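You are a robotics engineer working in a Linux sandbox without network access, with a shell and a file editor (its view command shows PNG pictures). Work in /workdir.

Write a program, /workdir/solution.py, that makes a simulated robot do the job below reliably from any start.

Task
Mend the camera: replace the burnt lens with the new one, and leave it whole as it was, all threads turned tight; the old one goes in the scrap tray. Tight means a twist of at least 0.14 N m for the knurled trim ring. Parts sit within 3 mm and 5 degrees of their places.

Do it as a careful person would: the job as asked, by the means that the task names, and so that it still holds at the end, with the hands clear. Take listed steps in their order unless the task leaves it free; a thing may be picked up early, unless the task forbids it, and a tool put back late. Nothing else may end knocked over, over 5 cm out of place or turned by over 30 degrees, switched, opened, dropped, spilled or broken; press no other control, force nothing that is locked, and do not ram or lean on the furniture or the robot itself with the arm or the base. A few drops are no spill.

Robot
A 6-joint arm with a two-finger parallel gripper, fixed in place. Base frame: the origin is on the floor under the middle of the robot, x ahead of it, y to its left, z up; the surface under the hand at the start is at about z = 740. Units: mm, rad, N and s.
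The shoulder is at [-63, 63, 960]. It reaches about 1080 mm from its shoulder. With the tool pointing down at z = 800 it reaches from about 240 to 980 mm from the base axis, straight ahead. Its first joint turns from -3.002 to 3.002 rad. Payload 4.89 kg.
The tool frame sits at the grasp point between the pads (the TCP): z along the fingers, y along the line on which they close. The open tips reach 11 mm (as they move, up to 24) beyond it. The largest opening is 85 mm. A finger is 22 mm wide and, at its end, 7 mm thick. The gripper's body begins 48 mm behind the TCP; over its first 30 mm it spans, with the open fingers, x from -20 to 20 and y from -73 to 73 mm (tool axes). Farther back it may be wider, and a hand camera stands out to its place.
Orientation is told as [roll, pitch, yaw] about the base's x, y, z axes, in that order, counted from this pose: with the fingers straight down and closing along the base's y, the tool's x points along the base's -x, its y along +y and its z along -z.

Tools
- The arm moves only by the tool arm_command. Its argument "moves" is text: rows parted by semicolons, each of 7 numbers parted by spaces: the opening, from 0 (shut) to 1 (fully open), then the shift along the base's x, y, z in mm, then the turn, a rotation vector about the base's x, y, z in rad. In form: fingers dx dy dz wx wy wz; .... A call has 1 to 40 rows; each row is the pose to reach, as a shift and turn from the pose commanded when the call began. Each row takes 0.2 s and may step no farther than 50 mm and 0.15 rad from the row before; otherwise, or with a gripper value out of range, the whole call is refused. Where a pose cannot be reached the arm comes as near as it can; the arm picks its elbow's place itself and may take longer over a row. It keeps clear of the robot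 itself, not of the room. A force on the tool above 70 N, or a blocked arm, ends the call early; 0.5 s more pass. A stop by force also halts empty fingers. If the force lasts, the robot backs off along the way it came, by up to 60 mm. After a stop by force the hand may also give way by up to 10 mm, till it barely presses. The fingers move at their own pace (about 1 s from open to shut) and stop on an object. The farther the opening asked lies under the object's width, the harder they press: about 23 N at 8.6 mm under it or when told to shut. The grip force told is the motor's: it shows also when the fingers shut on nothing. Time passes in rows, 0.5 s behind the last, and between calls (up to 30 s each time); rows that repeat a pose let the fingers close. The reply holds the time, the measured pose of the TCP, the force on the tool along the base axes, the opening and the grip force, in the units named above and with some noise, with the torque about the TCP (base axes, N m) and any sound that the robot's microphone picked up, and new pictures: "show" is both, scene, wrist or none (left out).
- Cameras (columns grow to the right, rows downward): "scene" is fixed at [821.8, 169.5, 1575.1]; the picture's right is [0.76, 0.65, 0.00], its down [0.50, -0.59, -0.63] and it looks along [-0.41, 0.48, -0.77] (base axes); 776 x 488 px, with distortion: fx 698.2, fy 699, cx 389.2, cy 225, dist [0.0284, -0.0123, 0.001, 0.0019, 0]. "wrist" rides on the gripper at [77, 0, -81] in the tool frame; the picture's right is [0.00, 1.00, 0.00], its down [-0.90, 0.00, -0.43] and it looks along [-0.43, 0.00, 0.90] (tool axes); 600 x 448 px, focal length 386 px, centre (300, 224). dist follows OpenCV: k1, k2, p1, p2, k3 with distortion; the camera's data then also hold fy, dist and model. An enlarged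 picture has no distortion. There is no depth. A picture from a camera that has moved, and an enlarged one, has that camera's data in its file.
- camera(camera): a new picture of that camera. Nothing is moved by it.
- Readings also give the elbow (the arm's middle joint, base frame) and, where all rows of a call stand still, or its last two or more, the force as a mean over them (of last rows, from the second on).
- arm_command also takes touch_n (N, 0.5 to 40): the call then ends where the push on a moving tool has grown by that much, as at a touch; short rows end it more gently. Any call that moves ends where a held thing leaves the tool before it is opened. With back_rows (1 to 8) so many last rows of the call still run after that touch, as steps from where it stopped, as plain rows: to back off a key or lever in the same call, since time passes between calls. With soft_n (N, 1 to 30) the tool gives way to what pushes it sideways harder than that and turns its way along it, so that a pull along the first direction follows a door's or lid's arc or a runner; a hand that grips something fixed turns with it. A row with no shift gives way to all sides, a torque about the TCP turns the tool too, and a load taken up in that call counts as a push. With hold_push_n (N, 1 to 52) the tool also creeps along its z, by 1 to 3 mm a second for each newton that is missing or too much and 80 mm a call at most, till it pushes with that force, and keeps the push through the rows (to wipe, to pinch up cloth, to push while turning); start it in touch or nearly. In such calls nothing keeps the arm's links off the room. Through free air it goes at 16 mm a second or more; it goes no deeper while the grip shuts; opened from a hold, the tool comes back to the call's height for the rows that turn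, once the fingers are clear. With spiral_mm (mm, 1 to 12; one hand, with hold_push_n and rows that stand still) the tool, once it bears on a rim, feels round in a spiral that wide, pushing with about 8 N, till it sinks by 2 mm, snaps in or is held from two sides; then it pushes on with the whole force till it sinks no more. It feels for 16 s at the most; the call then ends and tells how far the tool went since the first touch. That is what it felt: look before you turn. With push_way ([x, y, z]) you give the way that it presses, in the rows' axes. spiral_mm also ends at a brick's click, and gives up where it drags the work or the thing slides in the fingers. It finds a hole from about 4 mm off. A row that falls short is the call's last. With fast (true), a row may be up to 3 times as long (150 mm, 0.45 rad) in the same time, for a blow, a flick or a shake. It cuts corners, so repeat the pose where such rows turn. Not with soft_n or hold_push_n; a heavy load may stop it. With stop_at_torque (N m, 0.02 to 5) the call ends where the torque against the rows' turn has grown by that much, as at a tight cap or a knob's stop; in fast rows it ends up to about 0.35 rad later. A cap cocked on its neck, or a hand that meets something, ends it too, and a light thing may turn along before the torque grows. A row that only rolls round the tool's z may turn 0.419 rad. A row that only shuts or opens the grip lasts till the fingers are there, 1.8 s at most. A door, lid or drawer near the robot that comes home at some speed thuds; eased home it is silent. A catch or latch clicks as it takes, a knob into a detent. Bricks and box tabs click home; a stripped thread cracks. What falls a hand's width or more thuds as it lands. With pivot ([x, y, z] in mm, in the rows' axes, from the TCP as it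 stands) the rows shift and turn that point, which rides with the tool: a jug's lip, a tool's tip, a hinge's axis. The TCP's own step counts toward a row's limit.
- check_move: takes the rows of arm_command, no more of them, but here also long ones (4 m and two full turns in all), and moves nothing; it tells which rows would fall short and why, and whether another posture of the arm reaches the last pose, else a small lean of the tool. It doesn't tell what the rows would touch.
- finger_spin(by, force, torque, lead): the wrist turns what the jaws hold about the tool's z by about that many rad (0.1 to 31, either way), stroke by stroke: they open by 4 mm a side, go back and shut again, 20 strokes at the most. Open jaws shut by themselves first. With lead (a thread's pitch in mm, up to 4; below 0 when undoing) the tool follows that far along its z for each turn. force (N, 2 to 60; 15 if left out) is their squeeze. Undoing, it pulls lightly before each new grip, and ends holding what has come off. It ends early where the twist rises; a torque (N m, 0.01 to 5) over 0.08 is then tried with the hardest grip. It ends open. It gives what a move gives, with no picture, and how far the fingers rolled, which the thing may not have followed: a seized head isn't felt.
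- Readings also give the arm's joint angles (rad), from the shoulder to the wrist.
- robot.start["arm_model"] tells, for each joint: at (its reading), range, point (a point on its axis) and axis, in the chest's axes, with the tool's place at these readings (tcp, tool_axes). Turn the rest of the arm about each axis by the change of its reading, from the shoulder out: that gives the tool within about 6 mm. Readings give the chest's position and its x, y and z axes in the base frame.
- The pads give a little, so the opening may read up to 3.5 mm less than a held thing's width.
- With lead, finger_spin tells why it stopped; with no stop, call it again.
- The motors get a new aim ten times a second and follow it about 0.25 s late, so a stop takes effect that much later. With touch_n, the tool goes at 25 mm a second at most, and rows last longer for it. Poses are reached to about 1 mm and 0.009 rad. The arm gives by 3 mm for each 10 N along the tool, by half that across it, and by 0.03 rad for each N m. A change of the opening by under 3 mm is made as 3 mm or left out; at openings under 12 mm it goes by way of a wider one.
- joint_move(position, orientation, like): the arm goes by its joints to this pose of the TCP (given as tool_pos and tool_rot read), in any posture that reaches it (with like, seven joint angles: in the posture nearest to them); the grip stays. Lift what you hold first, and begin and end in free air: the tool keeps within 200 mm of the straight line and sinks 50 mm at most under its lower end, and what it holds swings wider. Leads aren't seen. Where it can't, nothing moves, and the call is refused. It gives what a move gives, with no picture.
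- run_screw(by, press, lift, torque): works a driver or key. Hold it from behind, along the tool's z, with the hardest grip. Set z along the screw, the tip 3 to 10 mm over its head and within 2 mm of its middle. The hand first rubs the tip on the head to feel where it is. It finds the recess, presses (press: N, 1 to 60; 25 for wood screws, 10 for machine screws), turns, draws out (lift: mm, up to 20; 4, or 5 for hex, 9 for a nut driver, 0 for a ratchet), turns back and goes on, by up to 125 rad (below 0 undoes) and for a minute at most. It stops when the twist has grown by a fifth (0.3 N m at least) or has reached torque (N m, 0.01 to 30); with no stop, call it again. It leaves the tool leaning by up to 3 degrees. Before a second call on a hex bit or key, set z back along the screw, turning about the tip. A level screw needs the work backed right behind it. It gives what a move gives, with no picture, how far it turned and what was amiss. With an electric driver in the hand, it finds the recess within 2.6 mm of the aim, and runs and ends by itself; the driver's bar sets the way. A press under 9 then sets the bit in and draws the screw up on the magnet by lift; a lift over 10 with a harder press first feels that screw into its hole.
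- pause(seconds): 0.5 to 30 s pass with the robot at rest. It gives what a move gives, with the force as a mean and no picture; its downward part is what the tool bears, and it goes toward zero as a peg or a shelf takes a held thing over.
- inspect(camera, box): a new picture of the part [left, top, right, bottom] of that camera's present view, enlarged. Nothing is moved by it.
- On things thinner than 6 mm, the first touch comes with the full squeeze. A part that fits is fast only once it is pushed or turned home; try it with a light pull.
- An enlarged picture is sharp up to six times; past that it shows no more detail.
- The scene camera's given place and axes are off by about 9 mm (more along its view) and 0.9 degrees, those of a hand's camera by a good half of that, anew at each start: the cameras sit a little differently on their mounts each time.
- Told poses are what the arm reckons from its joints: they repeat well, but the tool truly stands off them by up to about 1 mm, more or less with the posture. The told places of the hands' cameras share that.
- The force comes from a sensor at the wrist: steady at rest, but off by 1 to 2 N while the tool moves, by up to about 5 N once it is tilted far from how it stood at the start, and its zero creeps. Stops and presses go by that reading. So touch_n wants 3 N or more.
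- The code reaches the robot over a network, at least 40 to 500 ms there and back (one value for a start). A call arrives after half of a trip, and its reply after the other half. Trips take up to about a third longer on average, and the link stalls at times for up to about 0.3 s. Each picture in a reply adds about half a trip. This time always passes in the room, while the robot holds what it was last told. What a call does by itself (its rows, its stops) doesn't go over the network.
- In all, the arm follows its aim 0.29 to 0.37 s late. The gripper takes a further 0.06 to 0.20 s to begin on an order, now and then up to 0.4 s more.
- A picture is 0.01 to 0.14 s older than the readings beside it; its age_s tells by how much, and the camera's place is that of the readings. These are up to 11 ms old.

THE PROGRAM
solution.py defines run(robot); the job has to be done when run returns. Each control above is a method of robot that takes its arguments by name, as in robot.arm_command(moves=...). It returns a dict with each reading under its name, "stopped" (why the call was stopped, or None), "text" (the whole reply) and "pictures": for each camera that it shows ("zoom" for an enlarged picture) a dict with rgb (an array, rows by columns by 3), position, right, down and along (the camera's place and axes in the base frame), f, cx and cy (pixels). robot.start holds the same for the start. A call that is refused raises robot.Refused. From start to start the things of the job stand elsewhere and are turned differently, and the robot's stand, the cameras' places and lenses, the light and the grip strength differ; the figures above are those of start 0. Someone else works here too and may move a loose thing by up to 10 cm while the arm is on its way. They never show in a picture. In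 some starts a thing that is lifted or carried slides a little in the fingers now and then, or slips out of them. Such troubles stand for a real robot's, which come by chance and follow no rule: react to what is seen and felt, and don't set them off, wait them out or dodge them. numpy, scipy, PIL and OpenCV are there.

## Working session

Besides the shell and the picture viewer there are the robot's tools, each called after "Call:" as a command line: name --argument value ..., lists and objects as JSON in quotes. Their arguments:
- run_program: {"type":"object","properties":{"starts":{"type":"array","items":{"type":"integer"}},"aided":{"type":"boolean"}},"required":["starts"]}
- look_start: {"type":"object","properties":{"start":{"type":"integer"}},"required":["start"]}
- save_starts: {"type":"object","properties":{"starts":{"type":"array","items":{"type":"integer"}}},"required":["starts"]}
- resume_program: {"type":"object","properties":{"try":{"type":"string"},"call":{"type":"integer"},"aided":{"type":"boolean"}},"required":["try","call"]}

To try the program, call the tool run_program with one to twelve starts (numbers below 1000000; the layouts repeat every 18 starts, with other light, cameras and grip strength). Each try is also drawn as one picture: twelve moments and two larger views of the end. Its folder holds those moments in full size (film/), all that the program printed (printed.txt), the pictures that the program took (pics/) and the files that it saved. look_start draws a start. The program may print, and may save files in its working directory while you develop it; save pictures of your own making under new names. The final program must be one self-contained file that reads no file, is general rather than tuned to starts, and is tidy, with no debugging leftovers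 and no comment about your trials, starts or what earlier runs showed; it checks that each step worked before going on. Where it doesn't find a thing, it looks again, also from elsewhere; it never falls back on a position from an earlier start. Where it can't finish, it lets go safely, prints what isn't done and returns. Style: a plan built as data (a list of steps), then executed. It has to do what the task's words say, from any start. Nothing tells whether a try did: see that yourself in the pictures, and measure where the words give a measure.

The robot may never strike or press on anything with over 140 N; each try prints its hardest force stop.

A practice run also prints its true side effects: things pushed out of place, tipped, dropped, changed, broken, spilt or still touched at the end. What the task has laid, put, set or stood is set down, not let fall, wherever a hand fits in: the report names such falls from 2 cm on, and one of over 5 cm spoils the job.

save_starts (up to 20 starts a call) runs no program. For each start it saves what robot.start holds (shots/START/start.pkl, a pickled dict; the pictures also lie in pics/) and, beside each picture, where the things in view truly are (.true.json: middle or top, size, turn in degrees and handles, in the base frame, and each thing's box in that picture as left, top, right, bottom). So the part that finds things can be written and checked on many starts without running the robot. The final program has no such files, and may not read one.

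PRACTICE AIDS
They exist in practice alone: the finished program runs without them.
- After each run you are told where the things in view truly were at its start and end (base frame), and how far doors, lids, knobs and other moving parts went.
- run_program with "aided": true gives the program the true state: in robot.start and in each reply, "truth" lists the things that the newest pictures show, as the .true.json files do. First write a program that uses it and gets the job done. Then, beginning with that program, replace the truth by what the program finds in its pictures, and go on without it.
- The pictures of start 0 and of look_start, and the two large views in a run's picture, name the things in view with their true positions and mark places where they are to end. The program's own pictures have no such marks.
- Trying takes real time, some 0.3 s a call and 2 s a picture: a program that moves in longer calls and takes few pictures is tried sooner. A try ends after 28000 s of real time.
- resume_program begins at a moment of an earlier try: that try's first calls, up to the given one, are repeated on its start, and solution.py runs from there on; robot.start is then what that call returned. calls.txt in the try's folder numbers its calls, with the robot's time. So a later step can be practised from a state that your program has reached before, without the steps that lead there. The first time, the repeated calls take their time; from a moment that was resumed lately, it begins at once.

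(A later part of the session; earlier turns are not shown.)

```bash
cd /workdir && cat src/c_job.py
```

```text
# ---------------------------------------------------------------- the things on the bench

def discs(*sizes):
    """Points that fill level discs, each given by its radius and height."""
    filled = [np.vstack([grid(radius, 6), circle(radius, 24)[0]]) + height * UP for radius, height in sizes]
    return np.vstack([points[apart(points, UP) < size[0] + 0.1] for points, size in zip(filled, sizes)])


def slab(half_x, half_y, height):
    return grid(1.0, 0.125) * [half_x, half_y, 0] + height * UP


BASE_TOP = np.vstack([slab(50, 45, 8), slab(76, 14, 14), discs((33, 25), (25, 31.7))])
BASE_RESTS = [Pose.upright(np.zeros(3), yaw) for yaw in np.radians([0, 30, 60])]


@dataclass(eq=False)
class Thing:
    name: str
    outline: Callable
    top: np.ndarray         # points that bound it from above
    period: float           # the turn after which it looks the same, 0 if it is round
    steps: int              # how many turns within a period are tried when looking for it
    falls: tuple = ()       # tilts at which it may come to lie when it has fallen over
    sure: float = 0.55      # the share of its outline that has to lie on edges
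    green: bool = None      # tells the lenses apart
    pose: Pose = None       # where it was last seen

    @property
    def radius(self):
        return float(apart(self.top, UP).max())

    @property
    def height(self):
        return float(self.top[:, 2].max())

    @property
    def yaws(self):
        return np.arange(self.steps) * self.period / self.steps

    def middle(self, pose):
        return pose.apply(self.height / 2 * UP)

    def corners(self, pose):
        return pose.apply(np.vstack([self.top, self.top * [1, 1, 0]]))

    def rests(self, tilt):
        """The ways in which it may lie at a tilt on level ground at the origin."""
        yaws = self.yaws if abs(np.sin(tilt)) < 0.1 else np.arange(24) * np.pi / 12
        poses = [Pose(np.zeros(3), Rotation.from_euler("yz", [tilt, yaw]).as_matrix()) for yaw in yaws]
        return [pose.shifted(-at_height(self.middle(pose), self.corners(pose)[:, 2].min())) for pose in poses]

    def coloured_right(self, view, pose):
        if self.green is None:
            return True
        trace = Trace(view, self.outline, pose)
        board = (trace.uv - trace.normal * trace.scale)[trace.points[:, 2] < 6]
        red, green, _ = np.median(sample(view.blurred(0.8), board[None])[0], 0) if len(board) else (0, 0, 0)
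        return self.green == (green > 1.12 * red)


@dataclass(eq=False)
class Part(Thing):
    mounted_outline: Callable = None
    width: float = 0.0          # between the pads
    opening: float = 0.0        # to go round it
    closing: float = 0.0
    grip_height: float = 0.0    # of the TCP over its underside
    seat: float = 0.0           # height of its underside over the bench when it is in place
    entry: float = 0.0          # height at which it may first meet what it goes on
    guided: float = 0.0         # from this far over its seat it slides home by itself
    mounted: bool = False
    home: Pose = None           # how it sat in the camera


def lens(name, green):
    return Part(name, partial(lens_outline, board_shade=GREENER if green else ANY),
                np.vstack([slab(12, 12, 5.5), discs((7, 24))]), np.pi / 2, 6, (1.83, np.pi), green=green,
                mounted_outline=partial(lens_outline, board_shade=GREENER if green else REDDER, sunk=4),
                width=14, opening=30, closing=0, grip_height=33, seat=26, entry=32, guided=1.3)


def fit_base(view, outline, guess, yaws):
    """Fits the base to a view that may not be calibrated yet."""
    poses = [Pose.upright(guess.position + rise * UP, yaw) for yaw in yaws for rise in (-10, 0, 10)]
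    guesses = [pose for _, pose in match(view, outline, poses, grid(24, 2), 1.5, count=3, spacing=0)]
    return best_fit([view], outline, guesses, np.diag([3, 3, 8, 0.01, 0.01, 0.1]), (4, 2.5, 1.5, 0.8))


def fit_level(view, thing, place, yaw, radius):
    """Fits a thing that stands upright at a known height, within `radius` of a place."""
    yaws = np.unique(np.linspace(0, thing.period, 3 * thing.steps, endpoint=False))
    poses = [Pose.upright(place, yaw + turn) for turn in yaws]
    guesses = match(view, thing.outline, poses, grid(radius, 1.2), 0.8, count=3, spacing=0)
    return best_fit([view], thing.outline, [pose for _, pose in guesses], LEVEL)


def fit_askew(view, thing, guess, radius):
    """Fits a thing that may lie higher than guessed, or lean on something."""
    towards = (view.eye - guess.position) / (view.eye - guess.position)[2]
    tilts = [np.zeros(3), *circle(0.22, 6)[0], *circle(0.45, 10)[0]]
    poses = [guess.spun(yaw).nudged(np.array([*rise * towards, *tilt]))
             for yaw in thing.yaws for tilt in tilts for rise in (-5, 0, 6, 13, 22)]
    guesses = match(view, thing.outline, poses, grid(radius, 1.6), 1.0, count=10, spacing=0)
    return best_fit([view], thing.outline, [guess] + [pose for _, pose in guesses], LOOSE)


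class BenchMap:
    """Which places round the camera were seen to be bare bench."""

    CELL = 3.0

    def __init__(self, centre):
        cells = centre + grid(420, self.CELL)
        self.cells = cells.reshape(int(np.sqrt(len(cells))), -1, 3)
        self.range = apart(self.cells, centre)
        self.seen = np.zeros(self.range.shape, bool)
        self.plain = self.seen.copy()
        self.tint = None

    def read(self, view):
        """The places that a view shows, and those of them that are smooth and of the bench's tint."""
        light = np.log(view.blurred(1.5) + 8)
        uv = view.project(self.cells)
        shown = view.shows(uv)
        steep = ndimage.maximum_filter(np.hypot(*np.gradient(light, axis=(0, 1))).max(-1), 3)
        smooth = shown & (sample(steep, uv) < 0.03)
        tint = sample(light[..., ::2] - light[..., 1:2], uv)
        if self.tint is None:
            self.tint = np.median(tint[smooth & (self.range < 220)], 0)
        return shown, smooth & (np.linalg.norm(tint - self.tint, axis=-1) < 0.17)

    def add(self, view):
        shown, plain = self.read(view)
        self.seen |= shown
        self.plain |= plain

    def strike_out(self, view, spot, radius):
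        """Takes in what has come to stand near a spot.  Tells whether there was anything."""
        shown, plain = self.read(view)
        taken = ndimage.binary_opening(shown & ~plain) & (apart(self.cells, spot) < radius)
        self.plain &= ~taken
        return taken.any()

    def clutter(self):
        """Edge points of the things that are no part of the job."""
        taken = ndimage.binary_opening(self.seen & ~self.plain)
        return self.cells[taken & ~ndimage.binary_erosion(taken)][::2]

    def room(self):
        """For each place, its distance from all that is not the bare bench round the camera."""
        labels = ndimage.label(ndimage.binary_opening(self.plain, iterations=3))[0]
        bench = np.isin(labels, labels[self.range < 110]) & (labels > 0)
        return ndimage.distance_transform_edt(np.pad(bench, 1))[1:-1, 1:-1] * self.CELL


def clearance(tool, opening, points):
    """How near the hand comes to any of the points on its way in; below zero if it meets one."""
    boxes = np.vstack([finger_boxes(opening), [[[-45, -75, 0], [45, 75, -48]], [[40, -30, 0], [105, 30, -60]]]])
    boxes[:, 0, 2] = -400
    local = tool.local(points)[:, None]
    beyond = np.maximum(boxes[:, 0] - local, local - boxes[:, 1])
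    distance = np.linalg.norm(np.maximum(beyond, 0), axis=-1) + np.minimum(beyond.max(-1), 0)
    return float(distance.min(initial=100.0))


def fingertips(tool, opening):
    return tool.apply([[x, y, tip_reach(opening)] for x in (-11, 11) for y in (-opening / 2 - 7, opening / 2 + 7)])


def leaning(axis, most=np.pi):
    """The least turn that brings the vertical onto an axis, or towards it by `most` rad."""
    hinge = np.cross(UP, axis)
    return Rotation.from_rotvec(unit(hinge) * min(most, np.arctan2(np.linalg.norm(hinge), axis[2]))).as_matrix()


# ---------------------------------------------------------------- the job

class Job:
    def __init__(self, robot):
        self.robot = robot
        self.arm = Arm(robot)
        self.camera = WristCamera(self.arm)
        self.base = self.bench = self.held = self.grip = None
        self.home_yaw = 0.0
        self.sightings = []
        self.trim = Part("trim ring", trim_outline, discs((29.5, 13.9)), np.pi / 10, 4, (np.pi,),
                         mounted_outline=partial(trim_outline, mounted=True),
                         width=58.5, opening=72, closing=48, grip_height=20.5, seat=26.6, entry=48, guided=20)
        self.dome = Part("dome", dome_outline, discs((25.3, 2), (23.3, 17), (20.5, 27), (14, 35), (5, 39.5)),
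                         0.0, 1, (1.7, np.pi), sure=0.42, mounted_outline=dome_outline,
                         width=45, opening=65, closing=39, grip_height=28, seat=32, entry=42, guided=4)
        self.lamp = Part("lamp ring", lamp_outline, discs((19, 7.7), (16.5, 9)), np.pi / 6, 4, (np.pi,),
                         mounted_outline=lamp_outline,
                         width=37.5, opening=52, closing=28, grip_height=24, seat=32, entry=50, guided=10)
        self.old_lens, self.new_lens = lens("burnt lens", green=False), lens("new lens", green=True)
        self.tray = Thing("scrap tray", tray_outline, rectangle(60, 55, 20, span=1)[0] + 26 * UP, np.pi, 12, sure=0.4)
        self.things = [self.trim, self.dome, self.lamp, self.old_lens, self.new_lens, self.tray]

    # ------------------------------------------------------------ getting about

    @property
    def bench_height(self):
        return self.base.position[2]

    def upright(self, turn=0.0):
        """The aim with the fingers straight down and the hand turned from its usual yaw."""
        return np.array([0, 0, self.home_yaw + turn])

    def aim_of(self, tool):
        aim = Rotation.from_matrix(tool.turn @ FINGERS_DOWN).as_euler("xyz")
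        aim[2] = self.home_yaw + wrap(aim[2] - self.home_yaw)
        return aim

    def standing(self):
        return [thing for thing in self.things if thing.pose and thing is not self.held]

    def obstacles(self, but=None):
        return np.vstack([self.base.apply(BASE_TOP)]
                         + [thing.corners(thing.pose) for thing in self.standing() if thing is not but])

    def travel(self, point, aim, lowest=0.0):
        """Goes over a point, clear of all that may stand on the way and with the TCP not below `lowest`."""
        here, points = self.arm.position, self.obstacles()
        way = (point - here)[:2]
        share = np.clip((points - here)[:, :2] @ way / max(way @ way, 1e-6), 0, 1)
        near = points[apart(points, here[:2] + share[:, None] * way) < 80]
        loose = [thing.height for thing in self.standing() if apart(thing.pose.position, self.base.position) > 5]
        hang = max(25.0, self.held.corners(self.grip)[:, 2].max()) if self.held else 25.0
        height = near[:, 2].max(initial=self.bench_height + max(loose + [26])) + 9 + hang
        if here[2] < height - 2:
            self.arm.go(at_height(here, height), pace=15)
        self.arm.go(at_height(point, max(height, lowest)), aim, pace=20 if self.held else 40)

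    def stand_back(self, point, back, height, side=0.0):
        """Takes the hand to where its camera overlooks a point."""
        ahead = heading(self.home_yaw)
        station = at_height(point - back * ahead + side * np.cross(UP, ahead), self.bench_height + height)
        for _ in range(8):
            if self.arm.reaches(station, self.upright()):
                break
            station -= 25 * unit(at_height(station, 0))
        self.travel(station, self.upright(), station[2])

    def best_hand(self, part, pose):
        """The pose of the tool for gripping a part that leaves most room for the fingers."""
        known, clutter = (points[apart(points, pose.position) < 140]
                          for points in (self.obstacles(but=part), self.bench.clutter()))
        axis = pose.axis if pose.tilt > 0.05 else UP

        def merit(choice):
            tool, cost = choice
            room = min(clearance(tool, opening, known) for opening in (part.opening, part.width))
            ground = fingertips(tool, part.width)[:, 2].min() - self.bench_height
            return (min(room, 10) + 10 * min(room, 0) + 10 * min(ground, 0) - cost
                    + 0.3 * np.clip(clearance(tool, part.opening, clutter + 10 * UP), 0, 10)
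                    + 0.05 * np.clip(clearance(tool, part.opening, clutter + 200 * UP), 0, 20))

        choices = [(Pose(pose.position + (part.grip_height + extra) * axis,
                         leaning(axis) @ tool_pose(UP, self.upright(turn)).turn), abs(turn) + 1.5 * extra)
                   for turn in np.radians(np.arange(-90, 91, 15)) for extra in (0, 2, 4)]
        return max(choices, key=merit)[0]

    # ------------------------------------------------------------ the camera's base and the bench

    def find_camera(self):
        scene = View(self.robot.camera(camera="scene")["pictures"]["scene"])
        guesses = sweep(scene, base_outline, BASE_RESTS, BENCH_HEIGHT * UP, 1050, pace=4, count=3)
        places = [pose.position for score, pose in guesses if score > 0.65]
        start = np.arctan2(self.arm.position[1], self.arm.position[0])
        places += [at_height(800 * heading(start + turn), BENCH_HEIGHT) for turn in (0, -0.4, 0.4, -0.8)]
        for place in places:
            self.base, self.home_yaw = Pose.upright(place), np.arctan2(place[1], place[0])
            self.stand_back(place, 90, 190)
            for _, guess in sweep(self.camera.wide(), base_outline, BASE_RESTS, place, 200, pace=4, count=2):
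                view = self.camera.close_up(guess.position, 90, margin=8)
                pose, quality = fit_base(view, base_outline, guess, np.radians(np.arange(-90, 90, 7.5)))
                if quality > 0.5:
                    self.base = Pose.upright(at_height(pose.position, BENCH_HEIGHT), pose.yaw)
                    self.home_yaw = np.arctan2(pose.position[1], pose.position[0])
                    self.sightings = [(view, base_outline, pose)]
                    self.assume_whole()
                    return
        raise Trouble("the camera is not to be seen")

    def assume_whole(self):
        for part in (self.trim, self.dome, self.lamp, self.old_lens):
            part.pose, part.mounted = self.base.shifted(part.seat * UP), True

    def sight_base(self, outline, stations):
        """Adds views of the base from some stations (shift, turn) and calibrates the camera anew."""
        for shift, turn in stations:
            self.arm.go(self.base.position + shift, self.upright(turn))
            view = self.camera.close_up(self.base.position + 15 * UP, 75, margin=6)
            pose, quality = fit_base(view, outline, self.base, [self.base.yaw])
            if quality > 0.4:
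                self.sightings.append((view, outline, pose))
< truncated lines 300-411 >
            yield self.spot(thing, self.look_round(), centre, 150, tilts)
        for view in self.overlook():
            yield self.spot(thing, view, self.base.position, 400, tilts)

    def search(self, thing):
        pose = next((pose for pose in self.sightings_of(thing) if pose), None)
        if not pose:
            raise Trouble(f"the {thing.name} is not to be seen")
        thing.pose = pose

    def find_tray(self):
        self.stand_back(self.tray.pose.position, 30, 130)
        pose = self.examine(self.tray, self.tray.pose, 15)
        if pose:
            self.tray.pose = pose
        else:
            self.search(self.tray)

    def hover_over(self, part):
        """Brings the hand over a loose part, wherever it now is, and gives the tool's pose for the grip."""
        for _ in range(6):
            if part.pose.tilt > 0.7:
                raise Trouble(f"the {part.name} has fallen over")
            tool = self.best_hand(part, part.pose)
            over = tool.position - (part.height + 32 - part.grip_height) * tool.axis
            self.travel(over, self.aim_of(tool), over[2])
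            self.arm.go(over, pace=5, touch=8)
            last, pose = part.pose, self.examine(part, part.pose)
            if not pose:
                self.search(part)
                continue
            part.pose = pose
            if np.linalg.norm(pose.position - last.position) < 4 and pose.axis @ last.axis > 0.99:
                return tool.shifted(pose.position - last.position)
        raise Trouble(f"the {part.name} does not stay in one place")

    def check_mounted(self, part, rise=0.0):
        """The pose of a part that should sit in its place, from a close-up; None if it is not there."""
        expected = Pose.upright(self.base.position + (part.seat + rise) * UP, part.pose.yaw)
        view = self.camera.close_up(part.middle(expected), part.radius + 12)
        poses = [expected.shifted(height * UP).spun(yaw) for height in (0, 3, 7, 12, 17) for yaw in part.yaws]
        guesses = [pose for _, pose in match(view, part.mounted_outline, poses, grid(3, 0.75), 0.5, 4, 0)]
        askew, better = best_fit([view], part.mounted_outline, [expected, *guesses], LOOSE)
        level = [Pose.upright(expected.position, pose.yaw) for pose in (expected, askew)]
        pose, quality = best_fit([view], part.mounted_outline, level, LEVEL)
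        if better > quality + 0.1 or (part is self.trim and better > quality - 0.05):
            pose, quality = askew, better
        return pose.spun_like(expected, part.period) if quality > 0.7 * part.sure else None

    # ------------------------------------------------------------ handling

    def held_pose(self):
        return self.arm.tool.carry(self.grip)

    def reach_round(self, part):
        """Puts the open fingers round a part."""
        self.arm.set_fingers(part.opening)
        if part.mounted:
            self.travel(part.pose.position, self.upright())
            if not part.home:
                part.home = self.check_mounted(part)
                if not part.home:
                    raise Trouble(f"the {part.name} is not to be seen in the camera")
                part.pose = Pose.upright(at_height(part.home.position, part.pose.position[2]), part.home.yaw)
            tool = tool_pose(part.pose.position + part.grip_height * UP, self.upright())
        else:
            tool = self.hover_over(part)
        self.arm.settle(tool.apply(tool.local(self.arm.position) * UP), 1.0)
        touched = self.arm.lower(tool.position, pace=2.5, touch=6, leg=15, back=-tool.axis)
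        if touched and np.linalg.norm(self.arm.position - tool.position) > 3:
            raise Trouble(f"the fingers have met something on their way round the {part.name}")
        self.arm.settle(tool.position, 0.5)

    def take_hold(self, part):
        self.arm.set_fingers(part.closing)
        if abs(self.arm.gap - part.width) > 3.5:
            self.arm.set_fingers(part.opening)
            raise Trouble(f"the fingers have missed the {part.name}")
        self.arm.gripping, part.mounted = True, False
        self.held, self.grip = part, self.arm.tool.relative(part.pose)
        self.grip.position[1] -= part.middle(self.grip)[1]

    def pick_up(self, part):
        if self.held is not part:
            self.reach_round(part)
            self.take_hold(part)
        foot = self.held_pose().position
        clear = self.bench_height + (part.entry + 4 if apart(foot, self.base.position) < 30 else 15)
        if foot[2] < clear:
            if self.arm.move(self.arm.position + (clear - foot[2]) * UP, pace=3, touch=40):
                raise Trouble(f"the {part.name} does not come free")
        self.measure_grip()

    def measure_grip(self):
        """Sees how the held part sits in the fingers, where it may have slid or swung."""
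        part, tool, last = self.held, self.arm.tool, self.held_pose()
        outline = part.outline
        if part is self.dome:
            outline = partial(outline, squeeze=max(0.0, 1 - self.arm.gap / 46.9) * self.grip.turn[1])
        view = self.camera.close_up(part.middle(last), part.radius + 18)
        x, y, z = tool.turn.T
        still = np.zeros(3)
        slight = np.array([[*0.3 * x, *still], [*0.7 * y, *still], [*still, *0.1 * last.axis]])
        slid = np.vstack([slight, [[*3 * x, *still], [*3 * z, *still], [*still, *0.1 * y], [*still, *0.01 * x]]])
        spun = [last.spun(spin) for spin in (part.yaws if part is self.trim else [0])]
        swung = [pose.nudged(np.array([*still, *swing * y]))
                 for swing in np.radians(np.arange(-40, 41, 5)) for pose in spun]
        guesses = match(view, outline, swung, grid(15, 1.2) @ np.array([x, z, y]), 0.8, count=4, spacing=0)
        pose, quality = best_fit([view], outline, spun, slight)
        other, better = best_fit([view], outline, [pose] + [guess for _, guess in guesses], slid)
        if better > quality + 0.08:
            pose, quality = other, better
        if quality > 0.7 * part.sure:
            self.grip = tool.relative(pose.spun_like(last, part.period))

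    def hand_for(self, target, most=0.4):
        """The pose of the tool that brings the held part to an upright pose, leaning by `most` rad at most."""
        hanging = FINGERS_DOWN @ self.grip.turn
        lean = leaning(hanging[:, 2], most if hanging[2, 2] < np.cos(0.025) else 0).T
        yaw = target.yaw - Pose(UP, leaning(hanging[:, 2]).T @ hanging).yaw
        turn = Pose.upright(UP, yaw).turn @ lean @ FINGERS_DOWN
        return Pose(target.position - turn @ self.grip.position, turn)

    def turn_needed(self, target):
        """How far from its usual yaw the hand has to turn to bring the held part to a pose."""
        return self.aim_of(self.hand_for(target))[2] - self.home_yaw

    def release(self):
        part = self.held
        part.pose, self.held = self.held_pose(), None
        self.arm.set_fingers(part.opening)
        self.arm.go(self.arm.position - (part.height + 32 - part.grip_height) * self.arm.tool.axis, pace=8)

    def set_down(self, spot):
        """Stands the held part on a level surface and sees that it has stayed there."""
        part, target = self.held, Pose.upright(spot)
        self.measure_grip()
        turn = self.aim_of(self.best_hand(part, target))[2] - self.home_yaw
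        tool = self.hand_for(target.spun(turn - self.turn_needed(target)))
        lowest = np.vstack([part.corners(tool.carry(self.grip)), fingertips(tool, self.arm.gap)])[:, 2].min()
        down = tool.position + (spot[2] - lowest) * UP
        self.arm.go(at_height(down, self.arm.position[2]), self.aim_of(tool))
        touched = self.arm.lower(down + 4 * UP, pace=3, touch=5) or self.arm.lower(down - 6 * UP, pace=0.8, touch=3.5)
        if not touched or self.arm.position[2] > down[2] + 10:
            self.arm.go(self.arm.position + 25 * UP)
            self.bench.plain &= apart(self.bench.cells, spot) > 10
            raise Trouble(f"the {part.name} has not come to stand")
        self.release()
        part.pose = Pose.upright(at_height(part.pose.position, spot[2]), part.pose.yaw)
        part.pose = self.examine(part, part.pose) or part.pose

    def insert(self, seat):
        """Feels the held part into its place, trying a little to each side if it does not go in."""
        part = self.held
        hover = (part.entry + 3 - part.seat) * UP
        ahead = heading(self.arm.aim[2])
        for forth, side in SEARCH_PATTERN:
            self.measure_grip()
            target = seat.shifted(forth * ahead + side * np.cross(UP, ahead))
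            tool = self.hand_for(target)
            if np.abs(self.aim_of(tool) - self.arm.aim).max() > 0.01:
                self.arm.go(at_height(tool.position, self.arm.position[2]), self.aim_of(tool))
            down = target.position - self.arm.tool.turn @ self.grip.position
            self.arm.settle(down, 0.6)
            if self.arm.position[2] < (down + hover)[2] + 1 or not self.arm.lower(down + hover, 3, 5, leg=12):
                self.arm.settle(down, 0.25)
                self.arm.lower(down - 1.5 * UP, pace=1, touch=3.5, leg=5)
            if self.arm.position[2] - down[2] < part.guided:
                return
            self.arm.go(self.arm.position + 4 * UP, pace=4)
        raise Trouble(f"the {part.name} does not go in")

    # ------------------------------------------------------------ the steps

    def unscrew(self, part):
        if not part.mounted:
            return
        self.reach_round(part)
        for _ in range(3):
            if "come off" in self.arm.spin(by=-25, force=30, lead=-THREAD_PITCH):
                part.pose = Pose.upright(self.arm.position - (part.grip_height + 1) * UP)
                self.take_hold(part)
                return
        self.arm.set_fingers(part.opening)
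        raise Trouble(f"the {part.name} has not come off its thread")

    def lay_aside(self, part):
        self.pick_up(part)
        self.set_down(self.free_spot(part.radius))

    def in_tray(self, part):
        x, y, z = self.tray.pose.local(part.middle(part.pose))
        return part is not self.held and abs(x) < 52 and abs(y) < 47 and z < 22

    def scrap(self, part):
        if not self.in_tray(part):
            self.pick_up(part)
            self.find_tray()
            self.travel(self.tray.pose.position, self.upright())
            self.set_down(at_height(self.tray.pose.position, self.bench_height + TRAY_FLOOR))
        self.check_scrap(part)

    def check_scrap(self, part):
        self.arm.set_fingers(FULL_OPENING)
        self.find_tray()
        pose = self.examine(part, part.pose)
        if pose:
            part.pose = pose
        else:
            self.search(part)
        if not self.in_tray(part):
            raise Trouble(f"the {part.name} is not in the tray")

    def install(self, part, guide):
        """Puts a part in its place, turned as it was and centred on the part that guides it."""
        self.pick_up(part)
        centre = guide.pose.position if guide else self.base.position
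        seat = Pose.upright(at_height(centre, self.bench_height + part.seat), (part.home or self.base).yaw)
        if abs(self.turn_needed(seat)) > 1.1 or part is self.trim:
            seat = seat.spun_like(seat.spun(-self.turn_needed(seat)), part.period)
        tool = self.hand_for(seat)
        self.travel(tool.position, self.aim_of(tool))
        self.insert(seat)
        self.release()
        rise = THREAD_RISE if part is self.trim else 0.0
        pose = self.check_mounted(part, rise)
        if not pose:
            raise Trouble(f"the {part.name} is not to be seen in its place")
        part.pose = pose
        if np.linalg.norm(pose.position - self.base.position - (part.seat + rise) * UP) > 2.5 or pose.tilt > 0.07:
            raise Trouble(f"the {part.name} does not sit right")
        part.mounted = True

    def tighten(self, part):
        self.reach_round(part)
        for _ in range(3):
            stop = self.arm.spin(by=20, force=20, lead=THREAD_PITCH, torque=TIGHTENING_TORQUE)
            if stop:
                break
        self.arm.set_fingers(FULL_OPENING)
        self.arm.go(self.arm.position + 45 * UP, pace=8)
        self.arm.go(aim=self.upright())
        part.pose = self.check_mounted(part) or part.pose
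        if "torque asked for" not in stop or part.pose.position[2] > self.bench_height + part.seat + 1:
            raise Trouble(f"the {part.name} is not tight")

    def withdraw(self):
        self.stand_back(self.base.position, 150, 190)

    # ------------------------------------------------------------ when things go wrong

    def take_stock(self):
        """Finds out whether the part is still in the fingers."""
        self.arm.gripping = False
        self.arm.move()
        if self.held and self.arm.gap < self.held.closing + 2:
            pose = self.held_pose()
            self.held.pose = Pose.upright(at_height(pose.position, self.bench_height), pose.yaw)
            lost, self.held = self.held, None
            self.arm.go(self.arm.position + 15 * UP)
            self.arm.set_fingers(FULL_OPENING)
            self.search(lost)
        self.arm.gripping = self.held is not None

    def attempt(self, action, *arguments):
        for trial in range(6):
            try:
                if trial:
                    self.take_stock()
                action(self, *arguments)
                return True
            except (Trouble, self.robot.Refused) as trouble:
                print("Trouble:", trouble)
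        return False


def plan(job):
    return [
        ("find the camera", Job.find_camera),
        ("calibrate the wrist camera", Job.calibrate_camera),
        ("find the tray, the new lens and free room", Job.survey),
        ("feel the height of the bench", Job.feel_bench),
        ("unscrew the trim ring", Job.unscrew, job.trim),
        ("lay the trim ring aside", Job.lay_aside, job.trim),
        ("lay the dome aside", Job.lay_aside, job.dome),
        ("lay the lamp ring aside", Job.lay_aside, job.lamp),
        ("put the burnt lens in the scrap tray", Job.scrap, job.old_lens),
        ("measure the empty socket", Job.measure_socket),
        ("put the new lens in", Job.install, job.new_lens, None),
        ("put the lamp ring back", Job.install, job.lamp, job.new_lens),
        ("put the dome back", Job.install, job.dome, job.lamp),
        ("put the trim ring back", Job.install, job.trim, None),
        ("turn the trim ring tight", Job.tighten, job.trim),
        ("see that the burnt lens is still in the tray", Job.scrap, job.old_lens),
        ("take the hand away", Job.withdraw),
    ]


def run(robot):
    job = Job(robot)
    steps = plan(job)
    for index, (description, *step) in enumerate(steps):
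        if not job.attempt(*step):
            print("Not done:", "; ".join(later[0] for later in steps[index:]))
            return
    print("The camera is mended.")
```

```bash
cd /workdir && cat src/a_vision.py
```

```text
"""Replaces the burnt lens of a dome camera and puts the camera together again.

Parts are found by fitting their outlines to the edges in the pictures.  The wrist camera is
first calibrated on the camera's base, which is bolted to the bench.  Units: mm, rad, N.
"""
from dataclasses import dataclass
from functools import partial
from itertools import product
from typing import Callable

import cv2
import numpy as np
from scipy import ndimage
from scipy.spatial import cKDTree
from scipy.spatial.transform import Rotation

UP = np.array([0.0, 0.0, 1.0])
FINGERS_DOWN = np.diag([-1.0, 1.0, -1.0])
FULL_OPENING = 85.0
BENCH_HEIGHT = 740.0        # roughly; the bench is felt for its exact height
TIGHTENING_TORQUE = 0.35
THREAD_PITCH = 1.5
THREAD_RISE = 2.9           # of the trim ring as it rests on its thread
TRAY_FLOOR = 4.0
SEARCH_PATTERN = [(0, 0), (-0.7, 0), (0.7, 0), (0, 0.7), (0, -0.7), (-1.4, 0), (1.4, 0), (-0.9, 0.9), (0.9, -0.9),
                  (-0.9, -0.9), (0.9, 0.9), (-2.2, 0), (2.2, 0)]


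# ---------------------------------------------------------------- geometry

def unit(v):
    return v / np.maximum(np.linalg.norm(v, axis=-1, keepdims=True), 1e-9)


def heading(angle):
    return np.array([np.cos(angle), np.sin(angle), 0.0])


def at_height(point, z):
    return np.array([point[0], point[1], z], float)


def apart(a, b):
    """Level distance between points."""
    return np.linalg.norm(np.asarray(a)[..., :2] - np.asarray(b)[..., :2], axis=-1)


def wrap(angle, period=2 * np.pi):
    return (angle + period / 2) % period - period / 2


def grid(radius, pace):
    """Level offsets that fill a square."""
    steps = np.arange(-np.floor(radius / pace), np.floor(radius / pace) + 1) * pace
    return np.array([[x, y, 0.0] for x in steps for y in steps])


def tip_reach(opening):
    """How far the fingertips stand beyond the TCP at an opening."""
    return float(np.interp(opening, [14, 26, 38, 48, 59, 70, 85], [24.6, 24.1, 23.1, 21.7, 19.5, 16.3, 11.0]))


def finger_boxes(opening):
    """The fingers as boxes in the tool frame, each given by its lowest and highest corner."""
    tip, pad = tip_reach(opening), opening / 2
    finger = np.array([[[-11.5, pad - 0.4, tip - 40], [11.5, pad + 8, tip + 0.7]],
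                       [[-12, pad + 4, tip - 52], [12, pad + 18, tip - 12]],
                       [[-20, pad + 5, tip - 62], [20, pad + 36, tip - 36]],
                       [[-22, pad - 2, tip - 72], [22, 75, tip - 50]]])
    return np.vstack([finger, np.sort(finger * [1, -1, 1], axis=1)])


class Pose:
    """A place and a turn.  A part's place is the middle of its underside."""

    def __init__(self, position, turn):
        self.position = np.array(position, float)
        self.turn = np.array(turn, float)

    @staticmethod
    def upright(position, yaw=0.0):
        return Pose(position, Rotation.from_euler("z", yaw).as_matrix())

    def apply(self, points):
        return np.asarray(points) @ self.turn.T + self.position

    def local(self, points):
        return (np.asarray(points) - self.position) @ self.turn

    def carry(self, other):
        """The pose that `other`, given in this frame, has in the base frame."""
        return Pose(self.apply(other.position), self.turn @ other.turn)

    def relative(self, other):
        return Pose(self.local(other.position), self.turn.T @ other.turn)

    def nudged(self, step):
        return Pose(self.position + step[:3], Rotation.from_rotvec(step[3:]).as_matrix() @ self.turn)

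    def shifted(self, shift):
        return Pose(self.position + shift, self.turn)

    def spun(self, angle):
        """Turned about its own axis."""
        return self.carry(Pose.upright(np.zeros(3), angle))

    def spun_like(self, other, period):
        """Of the turns that look alike (all of them if the period is 0), the nearest to another pose's."""
        spin = self.relative(other).yaw
        return self.spun(spin - wrap(spin, period) if period else spin)

    @property
    def axis(self):
        return self.turn[:, 2]

    @property
    def yaw(self):
        return float(np.arctan2(self.turn[1, 0] - self.turn[0, 1], self.turn[0, 0] + self.turn[1, 1]))

    @property
    def tilt(self):
        return float(np.arccos(np.clip(self.turn[2, 2], -1, 1)))


def tool_pose(position, angles):
    return Pose(position, Rotation.from_euler("xyz", angles).as_matrix() @ FINGERS_DOWN)


class View:
    """A picture and its camera.  `fix` corrects the told pose: a shift and a turn in camera axes."""

    def __init__(self, picture, fix=np.zeros(6)):
        self.rgb = np.asarray(picture["rgb"], np.float32)
        self.blurs = {}
        self.covered = np.zeros(self.rgb.shape[:2], np.uint8)
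        axes = np.array([picture[k] for k in ("right", "down", "along")], float)
        self.told = Pose(picture["position"], Rotation.from_matrix(axes.T).as_matrix())
        self.focal = np.array([picture["f"], picture.get("fy", picture["f"])], float)
        self.centre = np.array([picture["cx"], picture["cy"]], float) - 0.5
        self.dist = np.array(picture.get("dist", np.zeros(5)), float)
        self.correct(fix)

    def correct(self, fix):
        self.camera = self.told.carry(Pose(fix[:3], Rotation.from_rotvec(fix[3:]).as_matrix()))
        self.eye = self.camera.position

    def project(self, points):
        local = self.camera.local(points)
        xy = local[..., :2] / np.maximum(local[..., 2:], 1.0)
        if self.dist.any():
            k1, k2, p1, p2, k3 = self.dist
            x, y = xy[..., 0], xy[..., 1]
            r = np.minimum(x * x + y * y, 1.5)
            gain = 1 + r * (k1 + r * (k2 + r * k3))
            xy = np.stack([x * gain + 2 * p1 * x * y + p2 * (r + 2 * x * x),
                           y * gain + p1 * (r + 2 * y * y) + 2 * p2 * x * y], -1)
        return xy * self.focal + self.centre

    def scale(self, point):
        """Pixels for each mm at a point."""
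        return self.focal[0] / max(self.camera.local(point)[2], 1.0)

    def box(self, point, radius):
        """The part of the frame that is to be enlarged to show a point's surroundings."""
        size = np.array(self.rgb.shape[1::-1])
        half = size * np.clip(radius * self.scale(point) / size[1], 1 / 12, 1 / 2)
        middle = np.clip(self.project(point), half, size - half)
        return [int(value) for value in (*(middle - half), *(middle + half))]

    def cover(self, corners, margin=0.0):
        """Notes that a convex body hides what is behind it."""
        if margin:
            corners = (corners[:, None] + circle(margin, 8)[0]).reshape(-1, 3)
        hull = cv2.convexHull(np.clip(self.project(corners), -5000, 5000).round().astype(np.int32))
        cv2.fillConvexPoly(self.covered, hull, 1)

    def cover_fingers(self, tool, opening, margin=0.0):
        for box in finger_boxes(opening) + [[-margin], [margin]]:
            self.cover(tool.apply(list(product(*box.T))))

    def shows(self, uv):
        """Whether picture points lie in the frame and are not hidden."""
        size = np.array(self.rgb.shape[1::-1])
        cell = np.clip(uv.round(), 0, size - 1).astype(int)
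        return ((uv >= 2) & (uv <= size - 3)).all(-1) & (self.covered[cell[..., 1], cell[..., 0]] == 0)

    def blurred(self, sigma):
        sigma = round(sigma, 1)
        if sigma not in self.blurs:
            self.blurs[sigma] = cv2.GaussianBlur(self.rgb, (0, 0), sigma)
        return self.blurs[sigma]


def sample(image, uv):
    """An image's values at a table (rows by columns by 2) of picture points."""
    return cv2.remap(image, uv.astype(np.float32), None, cv2.INTER_LINEAR, borderMode=cv2.BORDER_REPLICATE)


# ---------------------------------------------------------------- outlines
# An outline is a function of the eye's place in the part's frame.  It gives a row for each edge
# point in view: its place, the edge's direction, the direction away from the part's face, and how
# that face's colour differs from what lies beyond.

PLACE, ALONG, AWAY, SHADE = (slice(k, k + 3) for k in (0, 3, 6, 9))
ANY, LIGHTER, DARKER = np.zeros(3), np.full(3, 1 / 3), np.full(3, -1 / 3)
BLUER, GREENER, REDDER = np.array([-1.0, 0, 1]), np.array([-1.0, 1, 0]), np.array([1.0, -1, 0])


def edge(points, along, away, shade):
    return np.hstack([np.broadcast_to(v, points.shape) for v in (points, along, away, shade)])


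def circle(radius, count):
    """Points round a circle, with its direction and its normal at each."""
    angle = (np.arange(count) + 0.5) * 2 * np.pi / count
    normal = np.stack([np.cos(angle), np.sin(angle), 0 * angle], 1)
    return radius * normal, np.cross(UP, normal), normal


def rectangle(half_x, half_y, count, span=0.85):
    steps = np.tile(np.linspace(-span, span, count), 4)[:, None]
    normal = np.repeat([[1.0, 0, 0], [0, 1, 0], [-1, 0, 0], [0, -1, 0]], count, 0)
    along = np.cross(UP, normal)
    return (normal + steps * along) * [half_x, half_y, 0], along, normal


def knurl(radius, depth, teeth=20):
    corners = circle(1.0, 2 * teeth)[0] * (radius + depth * (-1.0) ** np.arange(2 * teeth))[:, None]
    sides = np.roll(corners, -1, 0) - corners
    along = unit(np.vstack([sides, sides]))
    return np.vstack([corners + 0.28 * sides, corners + 0.72 * sides]), along, np.cross(along, UP)


def inward(curve):
    return curve[0], curve[1], -curve[2]


def rim(curve, height, shade):
    return edge(curve[0] + height * UP, curve[1], curve[2], shade)


def wall(eye, curve, low, high, shade, bevel=0.0):
    """Silhouette of a wall along the part's axis: the far end where it faces the eye, else the near."""
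    foot, along, normal = curve
    at_low = (((eye - foot) * normal).sum(1) > 0) == (eye[2] > (low + high) / 2)
    points = foot + np.where(at_low, low, high)[:, None] * UP
    corner = normal + np.where(at_low, -1, 1)[:, None] * UP
    graze = unit(np.cross(along, points - eye))
    graze *= np.sign((graze * corner).sum(1))[:, None]
    return edge(points + bevel * (graze - corner), along, graze, shade)


def flanks(eye, radius, low, high, shade, count=4):
    """The two straight silhouette lines of a cylinder."""
    spread = np.arccos(min(1.0, radius / max(np.hypot(*eye[:2]), 1e-6)))
    normal = np.repeat([heading(np.arctan2(eye[1], eye[0]) + s) for s in (-spread, spread)], count, 0)
    rows = edge(radius * normal + np.tile(np.linspace(low, high, count), 2)[:, None] * UP, UP, normal, shade)
    return rows if spread > 0.3 else rows[:0]


def sight_radius(rows, eye, height):
    """How far from the axis the lines of sight to the points cross a height (inf if they don't)."""
    points = rows[:, PLACE]
    share = (height - points[:, 2]) / (eye[2] - points[:, 2] + 1e-9)
    crossing = points + share[:, None] * (eye - points)
    return np.where(share > -1e-6, np.hypot(crossing[:, 0], crossing[:, 1]), np.inf)


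def beside(rows, eye, radius, low, high):
    """The points that a cylinder on the axis does not hide."""
    nearest = np.min([sight_radius(rows, eye, z) for z in np.linspace(low, high, 8)], 0)
    return rows[nearest > radius]


def base_outline(eye, closed=True):
    plate = beside(wall(eye, rectangle(50, 45, 20), 0, 8, DARKER, bevel=3), eye, 34.5, 8, 25)
    rows = np.vstack([plate, wall(eye, circle(33, 96), 8, 25, LIGHTER)])
    if closed:
        return beside(beside(rows, eye, 31, 27, 41), eye, 24.5, 41, 66)
    socket = np.vstack([wall(eye, rectangle(15, 15, 10), 26, 29.6, DARKER),
                        wall(eye, inward(rectangle(12.5, 12.5, 10)), 26, 28.2, DARKER)])
    return np.vstack([beside(rows, eye, 26.5, 25.5, 32), rim(inward(circle(22, 64)), 31.7, LIGHTER),
                      socket[sight_radius(socket, eye, 31.7) < 21]])


def lens_outline(eye, board_shade, sunk=0.2):
    """The lowest `sunk` mm of the board are hidden in the socket."""
    board = wall(eye, rectangle(12, 12, 16, span=0.94), sunk, 5.5, board_shade)
    corners = np.array([[x, y, z] for x in (-12, 12) for y in (-12, 12) for z in (1.2, 2.5, 3.8)])
    facing = (eye - corners)[:, :2] * corners[:, :2] > 0
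    corners = edge(corners, UP, corners * [1, 1, 0], board_shade)[facing[:, 0] != facing[:, 1]]
    rows = beside(np.vstack([board, corners[corners[:, 2] > sunk]]), eye, 7.6, 6, 23.7)
    barrel = [flanks(eye, 6.9, 10, 21, DARKER, count=6)]
    if eye[2] > 50:
        barrel.append(rim(circle(6.05, 32), 23.7, ANY))
    else:
        tip = wall(eye, circle(6.5, 32), 6, 23.7, DARKER)
        barrel.append(tip[tip[:, 2] > 20])
    barrel = np.vstack(barrel)
    return np.vstack([rows, barrel[sight_radius(barrel, eye, 5.5) > 14]])


def lamp_outline(eye):
    bore = wall(eye, inward(circle(7.8, 32)), -0.4, 7.7, DARKER)
    rows = [wall(eye, circle(18.85, 72), -0.4, 7.7, DARKER), bore[sight_radius(bore, eye, 7.7 * (eye[2] > 4)) < 8.1]]
    if eye[2] > 20:
        foot, along, normal = circle(2.1, 6)
        rows += [wall(eye, (lamp + foot, along, normal), 7.7, 8.95, REDDER) for lamp in circle(14.5, 12)[0]]
    return np.vstack(rows)


def dome_outline(eye, squeeze=np.zeros(3)):
    """The far side shows through the dome.  `squeeze` is the share and way by which it is pressed oval."""
    oval = np.eye(3) - np.outer(squeeze, unit(squeeze))
    eye = np.linalg.solve(oval, eye)

    def facing(rows):
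        return unit(rows[:, :2]) @ unit(eye[:2])

    flange = wall(eye, circle(25.27, 96), 0, 2.2, BLUER)
    root = rim(inward(circle(23.5, 64)), 2, BLUER)
    bore = rim(inward(circle(20.3, 64)), 0, BLUER)
    centre, radius = 15.8 * UP, 23.3
    sight = unit(eye - centre)
    across = unit(np.cross(sight, UP + [1e-6, 0, 0]))
    spokes = circle(1.0, 64)[0] @ np.array([across, np.cross(sight, across), sight])
    share = radius / np.linalg.norm(eye - centre)
    normal = share * sight + np.sqrt(1 - share ** 2) * spokes
    cap = edge(centre + radius * normal, np.cross(sight, spokes), normal, ANY)[normal[:, 2] > 0.25]
    rows = np.vstack([flange[np.abs(facing(flange) + 0.3) > 0.4], root[facing(root) > 0.45],
                      bore[facing(bore) < -0.4], cap])
    rows[:, PLACE] = rows[:, PLACE] @ oval
    return rows


def trim_outline(eye, mounted=False):
    outer = knurl(28.92, 0.59)
    near, far, bore = (13.9, 0, knurl(23.6, 0.48)) if eye[2] > 7 else (0, 13.9, knurl(25.9, 0.53))
    facing = unit(outer[0])[:, :2] @ unit(eye[:2]) > 0.15 + 28.92 / max(np.hypot(*eye[:2]), 1e-6)
    rows = np.vstack([rim(outer, near, ANY), rim(outer, far, ANY)[facing], rim(inward(bore), near, ANY)])
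    return beside(rows, eye, 23.0, 14.5, 38) if mounted else rows


def tray_outline(eye):
    return wall(eye, rectangle(59.5, 54.5, 20, span=0.8), 3, 25, REDDER)


# ---------------------------------------------------------------- fitting

def contrast(step, shade):
    """Edge strength from a relative colour step; the first axis runs over edge points."""
    known = shade.any(1)[:, None]
    return np.where(known, np.einsum("nmc,nc->nm", step, shade), np.sqrt((step ** 2).mean(-1)))


class Trace:
    """An outline laid over a view at some pose."""

    def __init__(self, view, outline, pose, only_shown=True):
        rows = outline(pose.local(view.eye))
        uv = view.project(pose.apply(rows[:, PLACE]))
        along, away = (view.project(pose.apply(rows[:, PLACE] + 0.1 * rows[:, k])) - uv for k in (ALONG, AWAY))
        normal = unit(along)[:, ::-1] * [1, -1]
        normal *= np.sign((normal * away).sum(1))[:, None]
        keep = view.shows(uv) | (not only_shown)
        self.view, self.pose, self.scale = view, pose, view.scale(pose.position)
        self.points, self.shade = rows[keep, PLACE], rows[keep, SHADE]
        self.uv, self.along, self.normal = uv[keep], unit(along)[keep], normal[keep]

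    def seek(self, reach):
        """Finds the strongest edge within `reach` mm across each point."""
        span = int(max(3, np.ceil(reach * self.scale)))
        offsets = np.arange(-span - 2, span + 3.0)
        line = self.uv[:, None] + offsets[:, None] * self.normal[:, None]
        colours = sum(sample(self.view.blurred(0.8), line + side * self.along[:, None]) for side in (-2, 0, 2)) / 3
        colours /= colours.mean(1, keepdims=True) + 15
        slope = contrast(colours[:, :-2] - colours[:, 2:], self.shade)
        peak = (slope[:, 1:-1] >= slope[:, :-2]) & (slope[:, 1:-1] >= slope[:, 2:])
        merit = np.sqrt(np.maximum(slope[:, 1:-1], 0)) * peak * np.exp(-0.5 * (offsets[2:-2] / span) ** 2)
        best = merit.argmax(1) + 1
        before, top, after = (slope[np.arange(len(best)), best + k] for k in (-1, 0, 1))
        shift = np.clip(0.5 * (after - before) / np.maximum(2 * top - before - after, 1e-6), -1, 1)
        self.found = self.uv + (offsets[best + 1] + shift)[:, None] * self.normal
        self.weight = np.clip(top / 0.05, 0, 1) * (merit.max(1) > 0)
        return self

    def misses(self, pose):
        """Distance in mm from each point, at a pose, to the edge found for it."""
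        return ((self.view.project(pose.apply(self.points)) - self.found) * self.normal).sum(1) / self.scale

    def scores(self, shifts, slack):
        """How well the outline lies on edges after each of some shifts, to within `slack` mm."""
        every = slice(None, None, 1 + len(self.points) // 90)
        uv = self.view.project(self.pose.apply(self.points[every])[:, None] + shifts)
        gap = max(1.2, slack * self.scale)
        image = self.view.blurred(max(0.8, round(gap) / 2))
        inner, outer = (sample(image, uv + side * gap * self.normal[every, None]) for side in (-1, 1))
        strength = np.tanh(contrast((inner - outer) / ((inner + outer) / 2 + 15), self.shade[every]) / 0.15)
        shown = self.view.shows(uv)
        return (strength * shown).sum(0) / np.maximum(shown.sum(0), 0.6 * len(uv))


def traces_of(views, outline, pose):
    """The outline in each of the views that show enough of it."""
    return [trace for trace in (Trace(view, outline, pose) for view in views) if len(trace.uv) >= 20]


def solve(residuals, count, softness, rounds=4):
    """Robust least squares; `residuals(x)` gives the misses, their weights and the prior terms."""
    x = np.zeros(count)
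    for _ in range(rounds):
        misses, weights, priors = residuals(x)
        weights = np.concatenate([weights / np.sqrt(1 + (misses / softness) ** 2), np.ones(len(priors))])
        value = np.concatenate([misses, priors])
        slopes = [(np.concatenate(residuals(x + step)[::2]) - value) / 1e-4 for step in np.eye(count) * 1e-4]
        x -= np.linalg.lstsq(np.array(slopes).T * weights[:, None], value * weights, rcond=None)[0]
    return x


def agreement(views, outline, pose):
    """The share of an outline that lies on the strongest edge near it."""
    hits = [np.zeros(10)]
    for trace in traces_of(views, outline, pose):
        trace.seek(max(1.2, 4 / trace.scale))
        hits.append(trace.weight * (np.abs(trace.misses(pose)) < max(0.3, 1 / trace.scale)))
    return float(np.concatenate(hits).mean())


def fit(views, outline, pose, freedom, reaches=(2.0, 1.2, 0.7, 0.4)):
    """Pulls a pose onto the pictures' edges.  Each row of `freedom` is a likely shift and turn."""
    amounts = np.zeros(len(freedom))
    for reach in reaches:
        traces = [trace.seek(reach) for trace in traces_of(views, outline, pose.nudged(amounts @ freedom))]
        if not traces:
            return pose, 0.0
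        weights = np.concatenate([trace.weight for trace in traces])

        def residuals(x):
            moved = pose.nudged((amounts + x) @ freedom)
            return np.concatenate([trace.misses(moved) for trace in traces]), weights, 0.3 * (amounts + x)

        amounts = amounts + solve(residuals, len(freedom), max(0.25 * reach, 0.4 / traces[0].scale), 3)
    pose = pose.nudged(amounts @ freedom)
    return pose, agreement(views, outline, pose)


def best_fit(views, outline, guesses, freedom, reaches=(2.0, 1.2, 0.7, 0.4)):
    return max((fit(views, outline, guess, freedom, reaches) for guess in guesses), key=lambda found: found[1])


def match(view, outline, poses, shifts, slack, count=1, spacing=6.0):
    """The best few of all the poses moved by all the shifts, as (score, pose), no two close together."""
    found = []
    for pose in poses:
        scores = Trace(view, outline, pose, only_shown=False).scores(shifts, slack)
        found.append((float(scores.max()), pose.shifted(shifts[scores.argmax()])))
    best = []
    for score, pose in sorted(found, key=lambda item: -item[0]):
        if all(np.linalg.norm(pose.position - other.position) >= spacing for _, other in best):
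            best.append((score, pose))
            if len(best) == count:
                break
    return best


def sweep(view, outline, rests, centre, radius, pace, count):
    """Likely poses of a thing round a point; `rests` are the ways in which it may lie at the origin."""
    cells = centre + grid(radius + 20, 40)
    cells = cells[apart(cells, centre) < radius + 25]
    margin = np.array([-30, -30]), np.array(view.rgb.shape[1::-1]) + 30
    cells = cells[((view.project(cells) > margin[0]) & (view.project(cells) < margin[1])).all(1)]
    poses = [rest.shifted(cell) for cell in cells for rest in rests]
    return match(view, outline, poses, grid(20, pace), 0.6 * pace, count, spacing=15)


LEVEL = np.diag([3, 3, 0.3, 0.002, 0.002, 0.15])      # a thing that stands at a known height
LOOSE = np.diag([3, 3, 5, 0.1, 0.1, 0.15])


def calibrate(sightings, base, fix, reaches=(1.0, 1.0, 0.6, 0.5)):
    """Finds the camera's fix and the base's place from views of the base: (view, outline, rough pose)."""
    scale = np.array([1, 1, 1, 0.01, 0.01, 0.01])
    for reach in reaches:
        traces = [Trace(view, outline, rough or base).seek(reach) for view, outline, rough in sightings]
        weights = np.concatenate([trace.weight for trace in traces])

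        def stepped(x):
            return fix + x[:6] * scale, base.nudged(np.array([x[6], x[7], 0, 0, 0, x[8]]) * scale)

        def residuals(x):
            new_fix, new_base = stepped(x)
            for trace in traces:
                trace.view.correct(new_fix)
            return np.concatenate([t.misses(new_base) for t in traces]), weights, new_fix / scale * 0.05

        step = solve(residuals, 9, 0.25 * reach, 8)
        residuals(step)
        fix, base = stepped(step)
        sightings = [(view, outline, None) for view, outline, _ in sightings]
    return fix, base, [agreement([view], outline, base) for view, outline, _ in sightings]
```

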